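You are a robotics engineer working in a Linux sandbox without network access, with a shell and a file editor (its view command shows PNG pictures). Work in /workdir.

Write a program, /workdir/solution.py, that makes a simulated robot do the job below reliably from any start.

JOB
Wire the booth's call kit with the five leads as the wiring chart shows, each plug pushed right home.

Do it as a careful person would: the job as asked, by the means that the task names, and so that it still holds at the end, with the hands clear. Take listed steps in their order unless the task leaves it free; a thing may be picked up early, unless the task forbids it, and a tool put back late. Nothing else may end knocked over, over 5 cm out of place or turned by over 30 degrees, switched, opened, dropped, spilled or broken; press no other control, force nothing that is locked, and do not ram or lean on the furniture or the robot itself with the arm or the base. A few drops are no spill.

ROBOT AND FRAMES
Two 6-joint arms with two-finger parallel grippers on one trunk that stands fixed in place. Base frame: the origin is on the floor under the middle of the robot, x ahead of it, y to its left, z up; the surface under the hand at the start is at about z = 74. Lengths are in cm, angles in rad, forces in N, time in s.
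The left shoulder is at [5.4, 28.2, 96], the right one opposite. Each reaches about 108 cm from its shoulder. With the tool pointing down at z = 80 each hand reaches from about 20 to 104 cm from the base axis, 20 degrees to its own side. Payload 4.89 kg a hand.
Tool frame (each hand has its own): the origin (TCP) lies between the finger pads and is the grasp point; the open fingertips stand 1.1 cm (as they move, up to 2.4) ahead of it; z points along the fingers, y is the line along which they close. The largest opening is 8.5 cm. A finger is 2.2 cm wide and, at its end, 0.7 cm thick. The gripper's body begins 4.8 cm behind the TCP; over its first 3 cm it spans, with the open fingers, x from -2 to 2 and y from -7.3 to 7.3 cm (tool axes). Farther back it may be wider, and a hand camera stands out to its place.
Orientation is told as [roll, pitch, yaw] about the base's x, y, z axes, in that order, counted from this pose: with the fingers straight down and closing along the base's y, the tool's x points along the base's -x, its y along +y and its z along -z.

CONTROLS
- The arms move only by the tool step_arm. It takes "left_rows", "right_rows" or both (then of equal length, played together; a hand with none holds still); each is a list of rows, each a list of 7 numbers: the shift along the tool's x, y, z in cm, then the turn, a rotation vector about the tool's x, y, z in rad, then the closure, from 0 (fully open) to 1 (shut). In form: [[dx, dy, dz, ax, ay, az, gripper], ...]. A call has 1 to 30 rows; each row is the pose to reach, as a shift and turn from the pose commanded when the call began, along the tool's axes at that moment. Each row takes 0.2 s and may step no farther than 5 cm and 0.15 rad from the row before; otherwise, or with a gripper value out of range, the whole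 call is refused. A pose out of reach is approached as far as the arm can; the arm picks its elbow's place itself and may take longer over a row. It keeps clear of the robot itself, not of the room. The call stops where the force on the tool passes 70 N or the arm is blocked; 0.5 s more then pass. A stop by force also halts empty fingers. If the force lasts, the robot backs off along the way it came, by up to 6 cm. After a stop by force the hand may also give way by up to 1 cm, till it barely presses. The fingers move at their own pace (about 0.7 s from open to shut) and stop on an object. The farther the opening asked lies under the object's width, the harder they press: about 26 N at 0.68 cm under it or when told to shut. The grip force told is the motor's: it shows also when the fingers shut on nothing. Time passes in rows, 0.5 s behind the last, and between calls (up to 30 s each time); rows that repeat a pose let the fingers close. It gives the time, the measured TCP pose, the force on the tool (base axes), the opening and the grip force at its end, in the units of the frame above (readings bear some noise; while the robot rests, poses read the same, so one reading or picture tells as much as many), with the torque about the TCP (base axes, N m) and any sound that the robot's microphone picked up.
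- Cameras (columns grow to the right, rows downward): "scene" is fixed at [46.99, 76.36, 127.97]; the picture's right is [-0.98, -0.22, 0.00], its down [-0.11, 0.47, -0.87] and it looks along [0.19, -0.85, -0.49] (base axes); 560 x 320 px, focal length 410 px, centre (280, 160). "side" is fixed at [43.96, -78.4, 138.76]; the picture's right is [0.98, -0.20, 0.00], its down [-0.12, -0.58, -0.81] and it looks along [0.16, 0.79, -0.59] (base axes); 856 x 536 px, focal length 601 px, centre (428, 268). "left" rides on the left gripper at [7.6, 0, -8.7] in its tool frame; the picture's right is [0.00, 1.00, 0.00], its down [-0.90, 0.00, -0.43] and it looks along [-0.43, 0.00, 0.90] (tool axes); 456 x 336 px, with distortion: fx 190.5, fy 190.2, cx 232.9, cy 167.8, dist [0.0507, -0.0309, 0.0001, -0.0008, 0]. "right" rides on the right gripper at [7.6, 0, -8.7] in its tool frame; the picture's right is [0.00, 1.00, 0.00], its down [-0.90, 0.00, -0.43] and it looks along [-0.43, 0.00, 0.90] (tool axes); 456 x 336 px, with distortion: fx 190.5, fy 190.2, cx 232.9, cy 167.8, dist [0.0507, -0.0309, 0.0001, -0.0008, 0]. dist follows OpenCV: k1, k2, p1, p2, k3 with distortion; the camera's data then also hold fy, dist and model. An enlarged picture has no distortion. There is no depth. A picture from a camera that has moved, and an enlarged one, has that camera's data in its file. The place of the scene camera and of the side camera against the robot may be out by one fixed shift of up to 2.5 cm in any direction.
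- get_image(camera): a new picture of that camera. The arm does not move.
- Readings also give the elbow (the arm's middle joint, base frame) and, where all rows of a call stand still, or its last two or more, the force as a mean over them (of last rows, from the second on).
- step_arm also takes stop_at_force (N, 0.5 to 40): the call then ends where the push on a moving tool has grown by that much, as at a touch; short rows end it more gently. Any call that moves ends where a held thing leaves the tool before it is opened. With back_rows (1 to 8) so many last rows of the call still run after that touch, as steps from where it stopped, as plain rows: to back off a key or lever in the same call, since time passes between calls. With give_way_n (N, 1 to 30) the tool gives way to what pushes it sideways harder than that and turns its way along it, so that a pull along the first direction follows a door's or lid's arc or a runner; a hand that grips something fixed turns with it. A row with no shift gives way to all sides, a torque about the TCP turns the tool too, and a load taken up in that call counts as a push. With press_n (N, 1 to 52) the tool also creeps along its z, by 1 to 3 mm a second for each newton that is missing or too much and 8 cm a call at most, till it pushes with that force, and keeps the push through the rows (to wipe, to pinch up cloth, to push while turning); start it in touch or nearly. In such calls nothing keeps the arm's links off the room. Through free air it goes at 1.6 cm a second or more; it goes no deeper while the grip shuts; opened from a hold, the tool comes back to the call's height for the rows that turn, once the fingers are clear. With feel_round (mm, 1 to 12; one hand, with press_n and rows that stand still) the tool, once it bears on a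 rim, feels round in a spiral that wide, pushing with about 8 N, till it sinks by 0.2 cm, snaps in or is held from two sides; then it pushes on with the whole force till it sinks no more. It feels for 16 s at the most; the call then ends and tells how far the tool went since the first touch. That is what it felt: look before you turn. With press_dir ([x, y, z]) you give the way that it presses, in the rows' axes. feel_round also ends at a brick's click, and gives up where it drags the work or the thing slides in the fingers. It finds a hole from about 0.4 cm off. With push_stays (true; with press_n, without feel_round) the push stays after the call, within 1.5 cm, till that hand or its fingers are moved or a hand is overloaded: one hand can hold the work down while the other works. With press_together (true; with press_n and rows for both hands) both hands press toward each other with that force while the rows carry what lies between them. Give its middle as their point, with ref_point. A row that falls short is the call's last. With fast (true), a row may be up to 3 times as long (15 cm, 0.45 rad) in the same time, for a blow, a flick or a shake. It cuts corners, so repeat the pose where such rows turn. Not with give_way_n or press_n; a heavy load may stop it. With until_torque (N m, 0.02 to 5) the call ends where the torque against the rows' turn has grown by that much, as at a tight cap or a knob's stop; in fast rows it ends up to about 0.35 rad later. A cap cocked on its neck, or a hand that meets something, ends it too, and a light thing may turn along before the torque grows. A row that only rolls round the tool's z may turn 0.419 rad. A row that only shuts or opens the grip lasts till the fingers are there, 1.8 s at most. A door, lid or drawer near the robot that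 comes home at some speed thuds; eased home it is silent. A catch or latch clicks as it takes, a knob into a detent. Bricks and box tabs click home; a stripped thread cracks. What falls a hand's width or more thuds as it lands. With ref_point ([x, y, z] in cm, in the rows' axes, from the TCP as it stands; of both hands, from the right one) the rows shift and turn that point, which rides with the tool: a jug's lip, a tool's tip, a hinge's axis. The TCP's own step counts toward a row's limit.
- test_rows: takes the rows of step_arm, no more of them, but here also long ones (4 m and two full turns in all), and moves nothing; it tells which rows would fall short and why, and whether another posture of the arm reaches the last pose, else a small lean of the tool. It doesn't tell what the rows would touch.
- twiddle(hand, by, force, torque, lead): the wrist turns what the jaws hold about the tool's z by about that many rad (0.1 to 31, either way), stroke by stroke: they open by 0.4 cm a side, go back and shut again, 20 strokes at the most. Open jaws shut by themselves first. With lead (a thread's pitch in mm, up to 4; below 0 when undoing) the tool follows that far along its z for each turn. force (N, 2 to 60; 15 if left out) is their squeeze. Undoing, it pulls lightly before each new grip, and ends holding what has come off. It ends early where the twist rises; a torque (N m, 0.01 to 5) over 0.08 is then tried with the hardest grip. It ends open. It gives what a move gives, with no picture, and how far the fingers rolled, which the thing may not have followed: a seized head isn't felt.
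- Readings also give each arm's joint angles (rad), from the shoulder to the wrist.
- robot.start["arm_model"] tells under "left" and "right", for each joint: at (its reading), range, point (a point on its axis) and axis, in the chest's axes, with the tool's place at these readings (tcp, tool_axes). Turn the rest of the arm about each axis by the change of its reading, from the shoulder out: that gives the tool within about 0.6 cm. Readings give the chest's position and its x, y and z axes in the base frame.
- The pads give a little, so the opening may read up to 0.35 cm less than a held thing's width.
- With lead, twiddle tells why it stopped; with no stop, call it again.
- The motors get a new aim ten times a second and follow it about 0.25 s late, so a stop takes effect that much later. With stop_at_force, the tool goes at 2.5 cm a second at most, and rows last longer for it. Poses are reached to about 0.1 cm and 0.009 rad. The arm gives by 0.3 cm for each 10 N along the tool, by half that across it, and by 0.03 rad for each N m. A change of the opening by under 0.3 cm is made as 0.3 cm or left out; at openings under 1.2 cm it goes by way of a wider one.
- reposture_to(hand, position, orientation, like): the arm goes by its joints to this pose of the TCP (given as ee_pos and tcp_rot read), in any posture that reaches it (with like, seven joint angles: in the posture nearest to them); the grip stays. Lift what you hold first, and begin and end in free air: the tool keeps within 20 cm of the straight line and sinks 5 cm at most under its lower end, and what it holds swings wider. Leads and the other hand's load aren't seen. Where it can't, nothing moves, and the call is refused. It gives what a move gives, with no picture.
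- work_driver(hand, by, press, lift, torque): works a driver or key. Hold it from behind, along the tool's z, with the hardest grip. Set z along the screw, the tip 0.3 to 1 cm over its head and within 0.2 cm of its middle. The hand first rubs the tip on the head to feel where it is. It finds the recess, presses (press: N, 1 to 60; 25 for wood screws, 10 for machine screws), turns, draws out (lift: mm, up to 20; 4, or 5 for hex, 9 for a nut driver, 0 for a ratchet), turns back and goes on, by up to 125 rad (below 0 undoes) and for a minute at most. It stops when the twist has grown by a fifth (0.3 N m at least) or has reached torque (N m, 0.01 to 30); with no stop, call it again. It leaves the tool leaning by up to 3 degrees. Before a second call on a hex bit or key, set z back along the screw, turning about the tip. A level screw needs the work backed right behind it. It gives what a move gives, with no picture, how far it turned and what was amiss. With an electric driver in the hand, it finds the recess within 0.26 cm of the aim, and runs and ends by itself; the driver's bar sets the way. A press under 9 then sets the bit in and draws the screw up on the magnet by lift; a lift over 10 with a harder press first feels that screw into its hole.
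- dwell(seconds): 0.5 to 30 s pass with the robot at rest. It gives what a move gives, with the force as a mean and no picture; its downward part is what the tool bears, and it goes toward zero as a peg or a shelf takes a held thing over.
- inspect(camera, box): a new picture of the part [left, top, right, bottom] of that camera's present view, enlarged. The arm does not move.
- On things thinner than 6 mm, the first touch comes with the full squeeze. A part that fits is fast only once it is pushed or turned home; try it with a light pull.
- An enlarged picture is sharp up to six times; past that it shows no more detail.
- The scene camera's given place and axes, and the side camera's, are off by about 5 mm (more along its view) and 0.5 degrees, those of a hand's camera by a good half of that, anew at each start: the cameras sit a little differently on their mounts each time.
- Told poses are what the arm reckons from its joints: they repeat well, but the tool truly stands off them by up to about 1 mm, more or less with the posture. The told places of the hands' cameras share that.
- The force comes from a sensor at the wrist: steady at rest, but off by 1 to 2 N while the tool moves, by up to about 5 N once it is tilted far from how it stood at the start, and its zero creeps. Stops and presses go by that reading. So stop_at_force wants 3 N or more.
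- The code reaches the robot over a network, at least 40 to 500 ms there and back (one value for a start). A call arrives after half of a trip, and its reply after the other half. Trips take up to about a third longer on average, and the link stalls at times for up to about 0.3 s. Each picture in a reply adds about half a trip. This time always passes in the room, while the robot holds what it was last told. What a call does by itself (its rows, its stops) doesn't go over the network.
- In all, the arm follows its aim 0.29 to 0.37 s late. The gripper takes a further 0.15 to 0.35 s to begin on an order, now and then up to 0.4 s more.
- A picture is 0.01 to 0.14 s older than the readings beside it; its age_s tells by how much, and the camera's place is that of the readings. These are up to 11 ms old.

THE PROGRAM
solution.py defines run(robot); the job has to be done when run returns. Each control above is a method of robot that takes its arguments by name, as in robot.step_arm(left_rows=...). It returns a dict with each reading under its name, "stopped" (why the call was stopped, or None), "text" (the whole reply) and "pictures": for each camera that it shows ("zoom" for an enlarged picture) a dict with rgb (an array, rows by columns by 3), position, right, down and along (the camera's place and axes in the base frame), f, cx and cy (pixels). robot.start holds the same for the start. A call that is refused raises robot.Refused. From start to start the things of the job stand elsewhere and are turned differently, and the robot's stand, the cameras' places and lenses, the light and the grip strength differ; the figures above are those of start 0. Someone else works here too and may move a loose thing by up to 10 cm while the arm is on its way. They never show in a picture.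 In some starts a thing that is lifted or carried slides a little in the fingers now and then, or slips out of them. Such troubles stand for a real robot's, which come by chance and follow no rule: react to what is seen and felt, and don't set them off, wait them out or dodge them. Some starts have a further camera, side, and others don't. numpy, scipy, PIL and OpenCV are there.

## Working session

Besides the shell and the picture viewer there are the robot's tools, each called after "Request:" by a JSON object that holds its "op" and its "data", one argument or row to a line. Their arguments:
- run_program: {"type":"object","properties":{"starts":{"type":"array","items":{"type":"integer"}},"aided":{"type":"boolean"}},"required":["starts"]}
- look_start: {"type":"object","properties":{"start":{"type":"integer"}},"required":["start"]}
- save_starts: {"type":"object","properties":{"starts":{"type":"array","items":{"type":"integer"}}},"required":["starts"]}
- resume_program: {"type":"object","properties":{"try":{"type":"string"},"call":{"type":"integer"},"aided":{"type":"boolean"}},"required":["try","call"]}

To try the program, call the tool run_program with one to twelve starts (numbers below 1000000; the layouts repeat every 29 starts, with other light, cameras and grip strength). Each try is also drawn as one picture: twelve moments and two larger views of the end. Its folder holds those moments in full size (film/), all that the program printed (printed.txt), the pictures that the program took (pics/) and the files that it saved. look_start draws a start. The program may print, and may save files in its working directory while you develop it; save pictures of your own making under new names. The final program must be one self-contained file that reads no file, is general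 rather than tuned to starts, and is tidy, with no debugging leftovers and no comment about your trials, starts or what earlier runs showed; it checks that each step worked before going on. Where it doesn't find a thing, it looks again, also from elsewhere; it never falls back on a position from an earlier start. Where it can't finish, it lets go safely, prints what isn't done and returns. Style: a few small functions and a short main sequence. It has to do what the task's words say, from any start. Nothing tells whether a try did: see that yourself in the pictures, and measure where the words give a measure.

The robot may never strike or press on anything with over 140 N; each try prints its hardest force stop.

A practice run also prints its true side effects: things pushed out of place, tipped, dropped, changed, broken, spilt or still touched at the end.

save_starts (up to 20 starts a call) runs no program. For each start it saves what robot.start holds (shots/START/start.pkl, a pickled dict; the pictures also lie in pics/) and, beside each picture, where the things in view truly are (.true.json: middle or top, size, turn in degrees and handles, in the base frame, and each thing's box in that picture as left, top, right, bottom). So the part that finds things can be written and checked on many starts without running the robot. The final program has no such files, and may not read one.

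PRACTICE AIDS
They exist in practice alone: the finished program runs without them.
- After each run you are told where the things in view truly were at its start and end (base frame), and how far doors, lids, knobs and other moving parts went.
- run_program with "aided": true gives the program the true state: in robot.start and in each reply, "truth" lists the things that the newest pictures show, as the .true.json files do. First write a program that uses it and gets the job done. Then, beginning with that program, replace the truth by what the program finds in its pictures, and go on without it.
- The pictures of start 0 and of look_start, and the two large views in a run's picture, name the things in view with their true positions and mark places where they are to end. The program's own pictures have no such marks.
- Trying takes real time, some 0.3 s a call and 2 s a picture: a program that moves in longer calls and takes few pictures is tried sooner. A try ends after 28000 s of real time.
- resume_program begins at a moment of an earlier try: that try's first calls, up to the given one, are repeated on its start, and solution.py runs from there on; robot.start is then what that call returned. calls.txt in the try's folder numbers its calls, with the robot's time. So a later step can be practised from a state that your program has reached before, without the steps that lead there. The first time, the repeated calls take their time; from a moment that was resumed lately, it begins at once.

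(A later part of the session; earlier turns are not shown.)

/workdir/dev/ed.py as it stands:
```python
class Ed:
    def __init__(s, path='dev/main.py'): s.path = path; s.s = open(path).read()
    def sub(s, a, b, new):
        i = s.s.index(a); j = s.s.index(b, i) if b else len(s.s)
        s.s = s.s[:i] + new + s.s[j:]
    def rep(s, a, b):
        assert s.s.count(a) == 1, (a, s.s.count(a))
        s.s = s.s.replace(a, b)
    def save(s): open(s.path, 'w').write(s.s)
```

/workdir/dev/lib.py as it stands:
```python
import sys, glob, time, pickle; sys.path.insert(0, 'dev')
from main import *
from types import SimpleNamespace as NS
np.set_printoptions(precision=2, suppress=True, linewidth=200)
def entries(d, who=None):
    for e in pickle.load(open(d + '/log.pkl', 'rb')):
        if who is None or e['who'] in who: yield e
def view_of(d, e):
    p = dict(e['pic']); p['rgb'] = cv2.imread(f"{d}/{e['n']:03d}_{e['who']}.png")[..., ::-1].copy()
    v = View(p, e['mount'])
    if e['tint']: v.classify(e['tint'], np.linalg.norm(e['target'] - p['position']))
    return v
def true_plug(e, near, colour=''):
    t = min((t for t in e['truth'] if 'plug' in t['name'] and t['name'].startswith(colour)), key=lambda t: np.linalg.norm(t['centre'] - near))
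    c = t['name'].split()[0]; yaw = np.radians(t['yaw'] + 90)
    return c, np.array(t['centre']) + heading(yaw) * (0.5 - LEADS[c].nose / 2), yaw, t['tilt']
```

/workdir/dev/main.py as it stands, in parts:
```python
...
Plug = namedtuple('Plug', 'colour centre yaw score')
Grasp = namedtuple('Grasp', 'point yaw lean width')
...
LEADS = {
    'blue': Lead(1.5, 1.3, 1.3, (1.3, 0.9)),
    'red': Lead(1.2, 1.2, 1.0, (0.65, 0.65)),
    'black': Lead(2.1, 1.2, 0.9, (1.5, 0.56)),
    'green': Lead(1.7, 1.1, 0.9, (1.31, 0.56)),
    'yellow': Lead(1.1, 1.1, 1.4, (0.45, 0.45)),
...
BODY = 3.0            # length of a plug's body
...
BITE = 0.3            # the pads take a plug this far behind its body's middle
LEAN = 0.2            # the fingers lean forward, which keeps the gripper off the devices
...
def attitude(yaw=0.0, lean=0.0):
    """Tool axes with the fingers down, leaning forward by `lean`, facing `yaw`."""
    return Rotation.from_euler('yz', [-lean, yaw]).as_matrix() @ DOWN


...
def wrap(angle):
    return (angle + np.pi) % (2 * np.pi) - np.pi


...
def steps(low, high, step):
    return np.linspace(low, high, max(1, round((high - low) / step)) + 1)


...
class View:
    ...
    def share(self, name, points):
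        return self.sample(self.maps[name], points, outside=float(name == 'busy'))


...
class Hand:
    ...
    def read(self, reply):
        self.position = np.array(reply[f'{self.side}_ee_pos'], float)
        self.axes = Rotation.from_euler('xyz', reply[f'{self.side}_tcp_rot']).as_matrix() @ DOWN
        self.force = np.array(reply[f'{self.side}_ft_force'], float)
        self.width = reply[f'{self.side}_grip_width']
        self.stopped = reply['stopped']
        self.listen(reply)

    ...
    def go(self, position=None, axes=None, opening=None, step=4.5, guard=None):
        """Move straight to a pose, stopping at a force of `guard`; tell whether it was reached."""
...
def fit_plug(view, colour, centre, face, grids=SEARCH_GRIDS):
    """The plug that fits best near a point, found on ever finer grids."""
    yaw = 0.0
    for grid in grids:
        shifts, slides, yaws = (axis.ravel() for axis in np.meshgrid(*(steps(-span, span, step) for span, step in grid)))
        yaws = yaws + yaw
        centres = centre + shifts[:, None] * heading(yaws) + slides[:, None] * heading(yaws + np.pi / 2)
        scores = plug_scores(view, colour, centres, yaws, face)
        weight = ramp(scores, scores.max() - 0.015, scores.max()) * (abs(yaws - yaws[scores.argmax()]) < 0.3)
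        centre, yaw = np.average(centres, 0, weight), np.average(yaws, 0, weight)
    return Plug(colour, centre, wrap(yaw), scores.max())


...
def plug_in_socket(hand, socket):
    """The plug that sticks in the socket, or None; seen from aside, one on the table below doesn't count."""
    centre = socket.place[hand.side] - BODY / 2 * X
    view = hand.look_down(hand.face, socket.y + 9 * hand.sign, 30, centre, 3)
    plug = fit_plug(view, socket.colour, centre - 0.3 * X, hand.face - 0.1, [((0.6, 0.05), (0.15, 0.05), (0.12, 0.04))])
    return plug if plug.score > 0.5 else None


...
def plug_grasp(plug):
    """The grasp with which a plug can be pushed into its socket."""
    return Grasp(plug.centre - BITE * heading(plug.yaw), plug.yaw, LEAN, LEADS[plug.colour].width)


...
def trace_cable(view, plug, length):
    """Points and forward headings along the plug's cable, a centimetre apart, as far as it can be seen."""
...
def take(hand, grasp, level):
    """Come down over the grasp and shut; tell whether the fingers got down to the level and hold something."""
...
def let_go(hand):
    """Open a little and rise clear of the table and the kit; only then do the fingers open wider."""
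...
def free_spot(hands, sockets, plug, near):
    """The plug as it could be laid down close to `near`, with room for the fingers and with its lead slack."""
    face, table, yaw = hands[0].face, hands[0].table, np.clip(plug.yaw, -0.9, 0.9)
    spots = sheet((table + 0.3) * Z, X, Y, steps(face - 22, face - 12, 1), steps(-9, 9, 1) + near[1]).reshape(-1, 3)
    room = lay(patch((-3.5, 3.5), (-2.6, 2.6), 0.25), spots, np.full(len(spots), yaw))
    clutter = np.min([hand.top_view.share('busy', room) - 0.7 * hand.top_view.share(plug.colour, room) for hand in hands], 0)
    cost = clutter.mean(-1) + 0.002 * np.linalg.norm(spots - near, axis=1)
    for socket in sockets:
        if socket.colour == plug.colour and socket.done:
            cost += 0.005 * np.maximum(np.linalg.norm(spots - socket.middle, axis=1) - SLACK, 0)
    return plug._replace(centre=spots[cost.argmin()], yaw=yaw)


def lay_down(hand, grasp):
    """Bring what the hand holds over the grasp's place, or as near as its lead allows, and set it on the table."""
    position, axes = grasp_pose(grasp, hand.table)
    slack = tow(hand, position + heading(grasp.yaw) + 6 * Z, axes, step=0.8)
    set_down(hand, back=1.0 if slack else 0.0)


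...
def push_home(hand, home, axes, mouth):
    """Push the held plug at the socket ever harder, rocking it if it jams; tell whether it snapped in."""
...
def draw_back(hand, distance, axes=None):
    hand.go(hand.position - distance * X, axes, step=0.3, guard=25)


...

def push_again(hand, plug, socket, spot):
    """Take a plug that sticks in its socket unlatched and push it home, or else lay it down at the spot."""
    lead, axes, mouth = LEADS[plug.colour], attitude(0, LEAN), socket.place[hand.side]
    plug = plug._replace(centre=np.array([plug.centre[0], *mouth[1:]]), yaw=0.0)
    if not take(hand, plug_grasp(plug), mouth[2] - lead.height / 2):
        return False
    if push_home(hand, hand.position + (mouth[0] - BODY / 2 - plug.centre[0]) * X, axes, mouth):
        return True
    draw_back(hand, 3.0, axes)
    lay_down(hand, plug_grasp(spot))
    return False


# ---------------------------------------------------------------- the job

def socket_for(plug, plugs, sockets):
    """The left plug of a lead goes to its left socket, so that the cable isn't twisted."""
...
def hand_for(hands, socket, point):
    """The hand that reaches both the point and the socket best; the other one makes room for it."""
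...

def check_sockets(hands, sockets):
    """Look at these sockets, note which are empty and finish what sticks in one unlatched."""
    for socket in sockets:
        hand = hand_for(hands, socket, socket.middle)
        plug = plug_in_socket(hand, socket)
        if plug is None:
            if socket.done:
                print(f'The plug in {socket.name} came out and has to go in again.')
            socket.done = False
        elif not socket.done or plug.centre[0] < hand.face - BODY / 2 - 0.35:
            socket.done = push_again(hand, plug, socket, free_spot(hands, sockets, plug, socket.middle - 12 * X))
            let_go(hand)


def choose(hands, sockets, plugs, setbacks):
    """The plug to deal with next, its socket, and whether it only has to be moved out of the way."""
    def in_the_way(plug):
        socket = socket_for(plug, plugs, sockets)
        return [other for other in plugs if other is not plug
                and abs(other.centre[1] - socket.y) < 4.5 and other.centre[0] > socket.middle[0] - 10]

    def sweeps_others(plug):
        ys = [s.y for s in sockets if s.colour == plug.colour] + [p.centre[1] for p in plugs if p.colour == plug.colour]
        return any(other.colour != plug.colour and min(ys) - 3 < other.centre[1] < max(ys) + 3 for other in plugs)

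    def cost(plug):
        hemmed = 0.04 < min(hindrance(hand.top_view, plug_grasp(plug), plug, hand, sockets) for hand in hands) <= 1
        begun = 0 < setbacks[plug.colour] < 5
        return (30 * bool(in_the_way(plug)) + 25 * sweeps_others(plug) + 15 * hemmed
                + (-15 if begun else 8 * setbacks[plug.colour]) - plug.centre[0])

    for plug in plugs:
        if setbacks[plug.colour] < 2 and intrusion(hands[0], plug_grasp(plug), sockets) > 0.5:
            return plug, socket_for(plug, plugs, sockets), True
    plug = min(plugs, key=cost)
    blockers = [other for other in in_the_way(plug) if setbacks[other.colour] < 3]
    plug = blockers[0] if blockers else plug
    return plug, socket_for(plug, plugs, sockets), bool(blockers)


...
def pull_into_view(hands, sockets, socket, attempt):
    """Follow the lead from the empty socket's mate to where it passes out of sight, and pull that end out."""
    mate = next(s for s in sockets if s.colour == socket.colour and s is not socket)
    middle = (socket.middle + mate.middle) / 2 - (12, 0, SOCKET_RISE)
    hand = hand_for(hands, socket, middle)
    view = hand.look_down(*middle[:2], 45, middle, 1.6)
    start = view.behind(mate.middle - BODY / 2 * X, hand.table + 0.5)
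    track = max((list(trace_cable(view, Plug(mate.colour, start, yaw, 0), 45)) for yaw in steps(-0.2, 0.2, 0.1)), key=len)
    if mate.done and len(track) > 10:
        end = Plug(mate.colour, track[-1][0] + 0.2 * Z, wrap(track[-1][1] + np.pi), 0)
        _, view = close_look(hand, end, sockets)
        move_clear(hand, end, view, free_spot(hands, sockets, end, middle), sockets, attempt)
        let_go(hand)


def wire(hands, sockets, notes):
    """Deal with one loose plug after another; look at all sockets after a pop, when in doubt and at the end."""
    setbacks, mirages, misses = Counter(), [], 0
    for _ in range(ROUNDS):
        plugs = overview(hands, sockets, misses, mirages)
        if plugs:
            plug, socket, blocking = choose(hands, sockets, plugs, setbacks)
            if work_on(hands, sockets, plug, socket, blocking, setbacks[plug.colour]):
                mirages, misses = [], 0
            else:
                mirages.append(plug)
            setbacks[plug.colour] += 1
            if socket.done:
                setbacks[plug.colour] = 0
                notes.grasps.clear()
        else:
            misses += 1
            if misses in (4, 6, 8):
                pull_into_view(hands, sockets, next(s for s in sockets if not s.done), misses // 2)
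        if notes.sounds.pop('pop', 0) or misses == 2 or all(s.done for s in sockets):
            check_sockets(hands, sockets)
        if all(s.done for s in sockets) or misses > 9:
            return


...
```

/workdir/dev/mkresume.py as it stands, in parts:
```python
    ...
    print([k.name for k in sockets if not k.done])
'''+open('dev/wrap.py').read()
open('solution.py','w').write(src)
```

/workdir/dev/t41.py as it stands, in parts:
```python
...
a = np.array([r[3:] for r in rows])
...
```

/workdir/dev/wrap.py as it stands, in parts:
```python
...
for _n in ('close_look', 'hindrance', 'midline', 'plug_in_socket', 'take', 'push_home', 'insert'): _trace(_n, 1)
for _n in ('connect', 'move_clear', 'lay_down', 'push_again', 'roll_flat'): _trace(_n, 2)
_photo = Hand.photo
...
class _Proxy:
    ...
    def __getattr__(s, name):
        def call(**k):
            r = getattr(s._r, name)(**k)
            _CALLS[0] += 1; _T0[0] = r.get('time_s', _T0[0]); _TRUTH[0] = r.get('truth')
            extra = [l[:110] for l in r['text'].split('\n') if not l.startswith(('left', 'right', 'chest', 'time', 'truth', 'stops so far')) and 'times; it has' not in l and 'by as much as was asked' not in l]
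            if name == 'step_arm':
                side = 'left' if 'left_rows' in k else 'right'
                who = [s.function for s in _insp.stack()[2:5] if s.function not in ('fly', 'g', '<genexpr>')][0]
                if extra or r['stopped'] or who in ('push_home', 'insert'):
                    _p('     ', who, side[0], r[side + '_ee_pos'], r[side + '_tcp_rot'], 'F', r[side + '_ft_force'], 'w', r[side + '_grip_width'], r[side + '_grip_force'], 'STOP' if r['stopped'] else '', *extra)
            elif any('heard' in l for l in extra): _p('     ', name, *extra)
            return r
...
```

View /workdir/v/m.png

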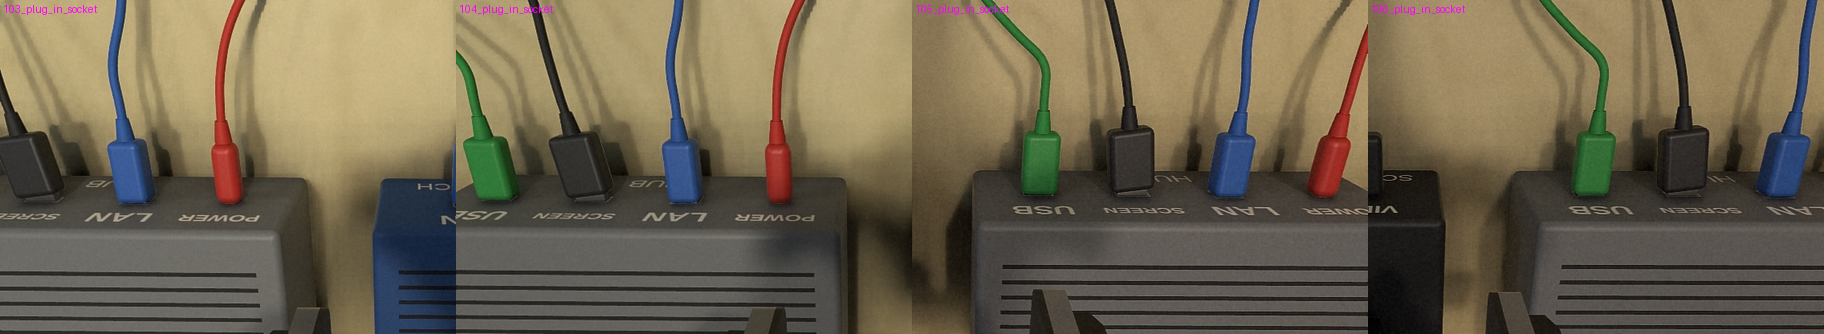

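```bash
cd /workdir && cat > dev/t44.py <<'E'
from lib import *
import re
from collections import defaultdict
fin = defaultdict(list)
for d in sys.argv[1:]:
    es = [e for e in entries(d) if e['truth']]
    if not es or es[-1]['face'] is None: continue
    hist = defaultdict(list)
    face = round((es[-1]['face'] - 1.5) / 5) * 5 + 1.5
    for e in es:
        for t in e['truth']:
            if 'plug' in t['name'] and abs(t['centre'][2] - 78) < 0.5 and t['centre'][0] > face - 2.5:
                key = (t['name'].split()[0], round(t['centre'][1] / 4.6))
                near = [k for k in hist if k[0] == key[0] and abs(k[1] - key[1]) <= 1]
                hist[near[0] if near else key].append((e['call'], round(t['centre'][0] - face, 2), t['yaw'] + 90, t['tilt']))
    for k, h in hist.items():
        fin[k[0]].append(h[-1][1:])
        if abs(h[-1][2]) >= 5 or abs(h[-1][3] - 90) >= 5:
            comp = [h[0]] + [b for a, b in zip(h, h[1:]) if abs(a[2] - b[2]) >= 2 or abs(a[1] - b[1]) > 0.15 or abs(a[3] - b[3]) >= 2]
            print(d[5:], k[0], comp[-5:], h[-1])
for c, v in fin.items():
    v = np.array(v)
    print(c, len(v), 'x', dict(zip(*[a.tolist() for a in np.unique(v[:, 0], return_counts=True)])), '|yaw|>=3,5,7', [(abs(v[:, 1]) >= a).sum() for a in (3, 5, 7)])
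E
python dev/t44.py runs/018* runs/021* runs/025* runs/026* | cut -c1-220
```

```text
018_start113 black [(263, -1.6, 0.0, 91), (321, -1.6, 5.0, 90)] (478, -1.6, 5.0, 91)
018_start208 green [(247, -1.6, 0.0, 90), (323, -1.6, -7.0, 89)] (423, -1.7, -6.0, 90)
021_start237 green [(218, -1.6, 0.0, 90), (317, -1.6, -5.0, 90)] (434, -1.6, -5.0, 91)
021_start246 blue [(298, -1.4, 0.0, 89), (341, -1.5, 5.0, 91)] (667, -1.6, 5.0, 91)
021_start255 green [(286, -1.6, 0.0, 90), (328, -1.7, -8.0, 96), (346, -1.8, -7.0, 94)] (410, -1.8, -7.0, 94)
025_start110 green [(332, -1.6, -2.0, 94), (349, -1.7, -5.0, 95), (366, -1.7, -8.0, 95), (401, -1.8, -11.0, 96), (419, -1.8, -9.0, 95)] (482, -1.8, -9.0, 94)
025_start238 black [(302, -1.6, 0.0, 90), (357, -1.7, 6.0, 90)] (403, -1.7, 5.0, 91)
025_start246 blue [(312, -1.4, 0.0, 91), (358, -1.4, 3.0, 90), (469, -1.6, 6.0, 91)] (800, -1.6, 5.0, 91)
026_start275 black [(305, -1.5, 0.0, 90), (325, -1.7, 12.0, 90), (371, -1.8, 7.0, 95)] (603, -1.8, 8.0, 94)
026_start342 green [(289, -1.6, 0.0, 90), (336, -1.7, -5.0, 94), (370, -1.8, -8.0, 96), (448, -1.6, 0.0, 89), (462, -1.6, -1.0, 96)] (559, -1.7, -3.0, 95)
yellow 94 x {-1.4: 37, -1.3: 57} |yaw|>=3,5,7 [np.int64(0), np.int64(0), np.int64(0)]
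blue 94 x {-1.6: 2, -1.5: 2, -1.4: 87, -1.3: 3} |yaw|>=3,5,7 [np.int64(2), np.int64(2), np.int64(0)]
red 94 x {-1.7: 7, -1.6: 20, -1.5: 67} |yaw|>=3,5,7 [np.int64(0), np.int64(0), np.int64(0)]
black 94 x {-1.8: 1, -1.7: 9, -1.6: 75, -1.5: 9} |yaw|>=3,5,7 [np.int64(7), np.int64(3), np.int64(1)]
green 94 x {-1.8: 3, -1.7: 17, -1.6: 62, -1.5: 12} |yaw|>=3,5,7 [np.int64(8), np.int64(4), np.int64(2)]
```

```bash
cd /workdir && cat > dev/t45.py <<'E'
from lib import *
rows = []
for d in sys.argv[1:]:
    es = [e for e in entries(d) if e['who'] == 'plug_in_socket' and e['truth']][-10:]
    for e in es:
        try: c, ctr, yaw, tilt = true_plug(e, e['target'])
        except ValueError: continue
        if np.linalg.norm(ctr - e['target']) > 1: continue
        v = view_of(d, e)
        p = fit_plug(v, c, e['target'] - 0.3 * X, e['face'] - 0.1, [((0.6, 0.05), (0.15, 0.05), (0.12, 0.04))])
        q = fit_plug(v, c, e['target'] - 0.3 * X, e['face'] - 0.1, [((0.6, 0.05), (0.3, 0.05), (0.16, 0.02))])
        rows.append((d[5:], e['n'], c, np.degrees(yaw), np.degrees(p.yaw), np.degrees(q.yaw), q.centre[1] - e['target'][1], q.centre[0] - e['target'][0], p.score, q.score))
for c in LEADS:
    a = np.array([r[3:] for r in rows if r[2] == c])
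    print(c, len(a), 'err old', np.percentile(a[:, 1] - a[:, 0], [1, 10, 50, 90, 99]), 'new', np.percentile(a[:, 2] - a[:, 0], [1, 10, 50, 90, 99]), 'dy', np.percentile(a[:, 3], [1, 50, 99]), 'dx', np.percentile(a[:, 4], [1, 50, 99]))
for r in rows:
    if abs(r[3]) >= 4 or abs(r[5]) >= 3.5: print(r[:3], np.array(r[3:]))
E
python dev/t45.py runs/018* runs/021* runs/025* runs/026*
```

```text
blue 94 err old [-2.65 -2.31 -1.    0.    2.29] new [-3.05 -2.84 -1.   -0.15  1.93] dy [-0.21 -0.09  0.06] dx [-0.24 -0.06  0.06]
red 94 err old [-2.31 -2.29 -1.    0.05  0.31] new [-2.32 -1.78 -1.04 -0.04  0.31] dy [-0.16 -0.02  0.11] dx [-0.17  0.01  0.07]
black 93 err old [-2.38 -1.14  1.01  2.34  3.07] new [-2.25 -1.58  1.24  2.51  3.18] dy [-0.24  0.06  0.23] dx [-0.09  0.07  0.19]
green 94 err old [-1.02  0.    0.67  2.19  2.39] new [-0.84 -0.44  0.44  2.09  2.46] dy [-0.22  0.    0.24] dx [-0.17 -0.03  0.11]
yellow 94 err old [-0.17  0.33  1.07  1.57  2.08] new [0.15 0.55 1.06 1.41 1.69] dy [-0.16  0.01  0.1 ] dx [-0.05  0.03  0.1 ]
('018_start113', 100, 'black') [ 5.    5.68  3.9  -0.22  0.07  0.79  0.84]
('018_start113', 103, 'green') [-3.   -3.83 -3.63  0.1  -0.02  0.82  0.82]
('018_start208', 101, 'green') [-6.   -6.88 -6.05  0.23 -0.09  0.92  0.97]
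('021_start237', 104, 'green') [-5.   -4.58 -4.44  0.16 -0.06  0.96  0.96]
('021_start244', 77, 'red') [-2.   -3.81 -3.66 -0.02  0.01  0.97  0.98]
('021_start244', 79, 'black') [-4.   -6.45 -6.19  0.    0.03  0.87  0.87]
('021_start246', 137, 'blue') [ 5.    2.84  1.76 -0.2  -0.25  0.92  0.95]
('021_start246', 138, 'black') [1.   4.44 4.17 0.08 0.12 0.91 0.92]
('021_start255', 94, 'green') [-7.   -6.88 -4.95  0.2  -0.17  0.93  0.99]
('025_start110', 104, 'green') [ 4.    4.58  3.18 -0.22 -0.07  0.93  0.95]
('025_start110', 106, 'green') [-9.   -6.88 -7.42  0.29 -0.18  0.82  0.98]
('025_start238', 90, 'black') [ 5.    6.88  6.86 -0.13  0.04  0.85  0.85]
('025_start246', 156, 'blue') [ 5.    2.29  2.18 -0.19 -0.23  0.94  0.95]
('025_start246', 157, 'black') [2.   3.88 3.73 0.04 0.19 0.9  0.9 ]
('026_start246', 96, 'green') [-4.   -6.88 -5.03  0.24  0.06  0.9   0.94]
('026_start275', 105, 'black') [ 8.    6.88  9.17 -0.28 -0.18  0.66  0.88]
('026_start320', 86, 'black') [-4.   -6.09 -5.96  0.   -0.01  0.84  0.84]
```

```bash
cd /workdir && cat > dev/e44.py <<'E'
from ed import Ed
e = Ed()
e.sub('def push_again(', '\n\n# ---------------------------------------------------------------- the job', '''def take_in_socket(hand, plug, socket):
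    """Grip a plug that sticks in its socket, which sets it straight."""
    lead, mouth = LEADS[plug.colour], socket.place[hand.side]
    grasp = Grasp(np.array([plug.centre[0] - BITE, *mouth[1:]]), 0.0, LEAN, lead.width + 3 * abs(plug.yaw))
    return take(hand, grasp, mouth[2] - lead.height / 2)


def push_again(hand, plug, socket, spot):
    """Take a plug that sticks in its socket unlatched and push it home, or else lay it down at the spot."""
    axes, mouth = attitude(0, LEAN), socket.place[hand.side]
    if not take_in_socket(hand, plug, socket):
        return False
    if push_home(hand, hand.position + (mouth[0] - BODY / 2 - plug.centre[0]) * X, axes, mouth):
        return True
    draw_back(hand, 3.0, axes)
    lay_down(hand, plug_grasp(spot))
    return False


def press_straight(hand, plug, socket):
    """Press a latched plug right home again after a tug on its lead has left it askew."""
    if take_in_socket(hand, plug, socket):
        hand.go(hand.position + 1.1 * X, step=0.1, guard=13)
        hand.go(hand.position - 0.05 * X, step=0.3)
''')
e.sub('def check_sockets(', 'def choose(', '''def check_sockets(hands, sockets):
    """Look at these sockets, note which are empty and finish what sticks in one unlatched or askew."""
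    for socket in sockets:
        hand = hand_for(hands, socket, socket.middle)
        plug = plug_in_socket(hand, socket)
        if plug is None:
            if socket.done:
                print(f'The plug in {socket.name} came out and has to go in again.')
            socket.done = False
            continue
        gap = hand.face - BODY / 2 - plug.centre[0]
        if not socket.done or gap > 0.35:
            socket.done = push_again(hand, plug, socket, free_spot(hands, sockets, plug, socket.middle - 12 * X))
            let_go(hand)
        elif gap > 0.2 or abs(plug.yaw) > 0.07:
            press_straight(hand, plug, socket)
            let_go(hand)


''')
e.rep('''            misses += 1
            if misses in (4, 6, 8):
                pull_into_view(hands, sockets, next(s for s in sockets if not s.done), misses // 2)
''', '''            misses += 1
            empty = [s for s in sockets if not s.done]
            if empty and misses in (4, 6, 8):
                pull_into_view(hands, sockets, empty[0], misses // 2)
''')
e.rep('''        if all(s.done for s in sockets) or misses > 9:
''', '''        if misses > 9 or (all(s.done for s in sockets) and not notes.sounds['pop']):
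''')
e.rep('''        shifts, slides, yaws = (axis.ravel() for axis in np.meshgrid(*(steps(-span, span, step) for span, step in grid)))
''', '''        shifts, slides, yaws = map(np.ravel, np.meshgrid(*(steps(-span, span, step) for span, step in grid)))
''')
e.rep('''    clutter = np.min([hand.top_view.share('busy', room) - 0.7 * hand.top_view.share(plug.colour, room) for hand in hands], 0)
''', '''    views = [hand.top_view for hand in hands]
    clutter = np.min([view.share('busy', room) - 0.7 * view.share(plug.colour, room) for view in views], axis=0)
''')
e.rep('''    track = max((list(trace_cable(view, Plug(mate.colour, start, yaw, 0), 45)) for yaw in steps(-0.2, 0.2, 0.1)), key=len)
''', '''    tracks = [list(trace_cable(view, Plug(mate.colour, start, yaw, 0), 45)) for yaw in steps(-0.2, 0.2, 0.1)]
    track = max(tracks, key=len)
''')
e.save()
w = Ed('dev/wrap.py')
w.rep("'push_again', 'roll_flat'", "'push_again', 'press_straight'")
w.rep("who in ('push_home', 'insert')", "who in ('push_home', 'insert', 'press_straight')")
w.save()
E
python dev/e44.py && awk 'length>120{print FILENAME": "FNR": "length}' dev/main.py; python dev/mkresume.py runs/026_start275 99; tail -2 runs/026_start275/calls.txt
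```

```text
602 941.4 s step_arm
603 941.5 s inspect
```

Request:
{"op": "resume_program", "data": {
  "try": "026_start275",
  "call": 603,
  "aided": true
}}

```text
start 275: the program ran to its end; ended at 984 s after 37 calls; force stops 0; side effects: none; picture: runs/027_start275/film.png
truly, at the start (base frame, cm): blue lead middle [45.6, 0.9, 74.5]; blue plug middle [52.9, 12.1, 74.6], turned -57.0 degrees; blue plug middle [57.9, 3.6, 74.7], turned -51.0 degrees; red lead middle [44.3, 20.6, 74.3]; red plug middle [53.0, 30.0, 74.6], turned -65.0 degrees; red plug middle [57.1, 21.4, 74.6], turned -65.0 degrees; black lead middle [49.1, -6.1, 74.3]; black plug middle [60.8, -1.2, 74.6], turned -86.0 degrees; black plug middle [61.0, -10.7, 74.6], turned -89.0 degrees; green lead middle [47.7, -8.9, 74.5]; green plug middle [60.0, -5.1, 74.5], turned -93.0 degrees; green plug middle [58.9, -14.6, 74.5], turned -97.0 degrees; yellow lead middle [49.8, -42.6, 74.3]; yellow plug middle [62.1, -38.4, 74.5], turned -93.0 degrees; yellow plug middle [61.6, -48.0, 74.5], turned -93.0 degrees; tap bonnet middle [73.0, -61.0, 76.3], turned -90.0 degrees
truly, at the end (base frame, cm): blue lead middle [53.8, 10.9, 75.7]; blue plug middle [65.1, 19.0, 78.0], turned -90.0 degrees; blue plug middle [65.1, 2.8, 77.9], turned -90.0 degrees; red lead middle [54.5, 19.2, 76.0]; red plug middle [64.9, 31.0, 78.0], turned -90.0 degrees; red plug middle [65.0, 7.4, 78.0], turned -90.0 degrees; black lead middle [53.7, -10.6, 75.8]; black plug middle [64.9, -1.8, 77.9], turned -90.0 degrees; black plug middle [65.0, -17.5, 78.0], turned -90.0 degrees; green lead middle [54.4, -17.9, 76.1]; green plug middle [64.9, -6.3, 78.0], turned -90.0 degrees; green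 plug middle [65.0, -28.0, 78.0], turned -90.0 degrees; yellow lead middle [53.4, -37.7, 76.0]; yellow plug middle [65.2, -33.0, 78.0], turned -90.0 degrees; yellow plug middle [65.2, -43.0, 78.0], turned -90.0 degrees; tap bonnet middle [73.0, -61.0, 76.3], turned -90.0 degrees
[]
```

```bash
cd /workdir && cut -c1-170 runs/027_start275/trace.txt; grep -v "midline\|truth\|plug_in_socket\|choose\|overview\|close_look" runs/026_start275/trace.txt | awk -F'[][ ]' '$2>=445 && $2<=545' | cut -c1-130 | awk 'NR<=30 || /insert (left|right)/'
```

```text
[6 946s] overview -> []
[8 948s] plug_in_socket left SUPPLY: OUT -> red(64.88,31.25,0;0.97)
[10 950s] plug_in_socket left SWITCH: LAN -> blue(64.90,19.23,-1;0.85)
[12 952s] plug_in_socket left HUB: POWER -> red(64.97,7.70,-2;0.97)
[14 953s] plug_in_socket left HUB: LAN -> blue(64.89,3.02,-2;0.95)
[17 957s] plug_in_socket right HUB: SCREEN -> black(64.92,-1.87,7;0.66)
[17 957s] > press_straight right black(64.92,-1.87,7;0.66) HUB: SCREEN
[22 966s] take right G(64.6,-1.7,0,l0.2,w2.4600000000000004) 77.397 -> True
[23 968s]       press_straight r [64.44, -1.73, 80.07] [0.003, -0.192, 0.0] F [-0.3, 1.7, -0.5] w 2.12 29.3 STOP
[24 970s]       press_straight r [64.42, -1.72, 80.07] [-0.002, -0.199, 0.0] F [0.1, 2.2, -2.4] w 2.08 29.9 
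[24 970s] press_straight -> None
[29 977s] plug_in_socket right HUB: USB -> green(64.97,-6.35,2;0.96)
[31 979s] plug_in_socket right SCREEN: VIDEO -> black(65.11,-17.36,1;0.88)
[33 981s] plug_in_socket right SPEAKER: USB -> green(65.08,-27.93,0;0.96)
[35 982s] plug_in_socket right SPEAKER: MIC -> yellow(65.06,-32.98,2;0.98)
[37 984s] plug_in_socket right MIC: OUT -> yellow(65.08,-42.93,1;0.95)
[37 984s] real time 70
[449 723s] hindrance #93 G(50.2,-4.3,-29,l0.2,w1.5) blue(50.45,-4.48,-29;0.99) left  -> 0.011
[449 723s] > connect left blue(50.45,-4.48,-29;0.99) HUB: LAN blue(54.45,2.92,-29;0.99)
[454 732s] take left G(50.2,-4.3,-29,l0.2,w1.5) 74.022 -> True
[458 743s]       insert l [62.13, 2.85, 80.01] [-0.002, -0.201, 0.004] F [-0.6, 0.0, 0.1] w 1.48 30.3 
[459 744s]       insert l [62.12, 2.84, 80.01] [-0.002, -0.201, 0.004] F [-0.4, 0.0, 0.6] w 1.48 30.1 
[460 747s]       push_home l [63.24, 2.77, 80.06] [-0.002, -0.202, 0.004] F [-0.8, 0.2, 2.3] w 1.48 29.9 STOP
[461 748s]       push_home l [63.33, 2.83, 80.05] [-0.002, -0.201, -0.005] F [-6.0, -0.5, 3.5] w 1.48 30.0 
[462 749s]       push_home l [63.54, 2.79, 80.05] [0.002, -0.193, -0.005] F [-6.7, 0.2, 1.3] w 1.48 29.9 
[463 750s]       push_home l [63.57, 2.78, 80.05] [0.003, -0.193, -0.005] F [-9.8, 1.2, 3.6] w 1.48 30.1 
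[464 751s]       push_home l [63.58, 2.79, 80.06] [0.004, -0.19, -0.007] F [-15.0, 0.2, 4.8] w 1.48 30.1 
[465 752s]       push_home l [63.62, 2.79, 80.05] [0.002, -0.185, -0.006] F [-21.0, 1.7, 5.1] w 1.48 29.6 
[466 754s]       push_home l [63.59, 2.79, 80.0] [0.0, -0.2, -0.005] F [2.1, 0.4, -1.4] w 1.48 30.2 
[466 754s] push_home left [64.22  2.81 79.99] lean0.20 [66.45  3.01 78.02] -> False
[468 757s]       insert l [62.08, 2.87, 80.17] [0.0, -0.199, -0.005] F [0.6, 0.0, -0.3] w 1.48 29.9 
[469 758s]       insert l [62.08, 2.88, 80.17] [0.0, -0.199, -0.005] F [0.4, 0.2, -0.3] w 1.48 29.6 
[470 761s]       push_home l [63.38, 2.81, 80.06] [0.002, -0.195, -0.007] F [-1.7, -0.4, 0.0] w 1.48 30.2 STOP
[471 762s]       push_home l [63.39, 2.8, 80.06] [0.0, -0.196, 0.0] F [-8.4, -1.3, -1.0] w 1.48 29.8 
[472 763s]       push_home l [63.57, 2.82, 80.05] [0.0, -0.194, -0.002] F [-9.8, -1.2, -0.9] w 1.48 30.0 
[473 765s]       push_home l [63.58, 2.82, 80.06] [0.0, -0.19, -0.002] F [-15.3, 0.1, 0.6] w 1.48 29.6 
[474 766s]       push_home l [63.61, 2.81, 80.07] [0.0, -0.187, 0.0] F [-21.7, 1.6, 1.6] w 1.48 29.7 
[475 767s]       push_home l [63.58, 2.83, 80.02] [-0.002, -0.202, -0.002] F [0.3, -3.0, -3.9] w 1.48 30.0 
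[475 767s] push_home left [64.22  2.81 80.19] lean0.20 [66.45  3.01 78.02] -> False
[477 770s]       insert l [62.05, 2.83, 79.92] [-0.002, -0.204, 0.002] F [0.4, 0.4, 0.4] w 1.48 30.0 
[478 771s]       insert l [62.05, 2.83, 79.93] [-0.002, -0.204, 0.002] F [0.5, 0.0, 0.5] w 1.48 29.6 
[479 774s]       push_home l [63.14, 2.82, 79.95] [-0.002, -0.208, 0.002] F [-0.4, -0.2, 2.1] w 1.48 29.6 STOP
[480 775s]       push_home l [63.35, 2.8, 80.01] [0.003, -0.196, -0.002] F [-5.1, -0.6, 2.2] w 1.48 29.8 
[481 776s]       push_home l [63.54, 2.79, 80.0] [0.002, -0.196, -0.002] F [-4.9, -1.8, 1.9] w 1.48 29.4 
[482 777s]       push_home l [63.58, 2.79, 80.0] [0.002, -0.192, -0.002] F [-8.7, -1.3, 3.2] w 1.48 29.6 
[483 778s]       push_home l [63.62, 2.8, 80.03] [0.004, -0.187, 0.0] F [-15.7, 0.4, 4.5] w 1.48 30.0 
[484 780s]       push_home l [63.66, 2.8, 80.02] [0.002, -0.185, -0.002] F [-19.8, -0.3, 5.1] w 1.48 29.6 
[539 858s] insert left [-3.07  0.2   2.63] [66.45  3.01 78.02] 1.300 -> False
```

```bash
cd /workdir && cat > dev/e45.py <<'E'
from ed import Ed
e = Ed()
e.rep('def push_home(hand, home, axes, mouth):', 'def push_home(hand, home, axes, mouth, nose):')
e.rep('rocking it if it jams; tell', 'rocking it if it jams part way in; tell')
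e.rep('hand.position[0] > home[0] - 0.55 and', 'hand.position[0] > home[0] - 0.6 * nose and')
e.rep('if push_home(hand, home, axes, mouth):', 'if push_home(hand, home, axes, mouth, nose):')
e.rep('''    if push_home(hand, hand.position + (mouth[0] - BODY / 2 - plug.centre[0]) * X, axes, mouth):
''', '''    home = hand.position + (mouth[0] - BODY / 2 - plug.centre[0]) * X
    if push_home(hand, home, axes, mouth, LEADS[plug.colour].nose):
''')
e.save()
E
python dev/e45.py && cp dev/main.py dev/main_v10.py && cp dev/main.py solution.py && python - <<'E'
import ast, re
src = open('/workdir/solution.py').read(); t = ast.parse(src)
names = [n.name for n in ast.walk(t) if isinstance(n, (ast.FunctionDef, ast.ClassDef))] + [x.id for n in t.body if isinstance(n, ast.Assign) for x in ast.walk(n.targets[0]) if isinstance(x, ast.Name)]
print([n for n in names if len(re.findall(r'\b' + n + r'\b', src)) < 2], max(map(len, src.splitlines())), len(src.splitlines()))
print(re.findall(r'truth|open\(|pickle|imwrite', src))
E
grep -n "hand.stopped\|self.stopped" solution.py | wc -l; ls runs | sed 's/.*start//' | sort -n | uniq | tr '\n' ' '
```

```text
['run'] 120 896
[]
8
0 1 3 4 5 6 7 8 9 10 11 12 13 14 15 16 17 18 19 20 21 22 23 24 25 26 27 28 30 31 32 34 36 39 43 44 49 53 56 57 58 60 63 65 67 88 90 91 92 93 95 97 99 100 101 103 105 109 110 113 115 121 124 208 209 211 213 217 227 228 230 236 237 238 240 244 245 246 250 254 255 258 259 275 304 308 312 313 317 320 324 327 337 340 341 342 343 345 346 
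```

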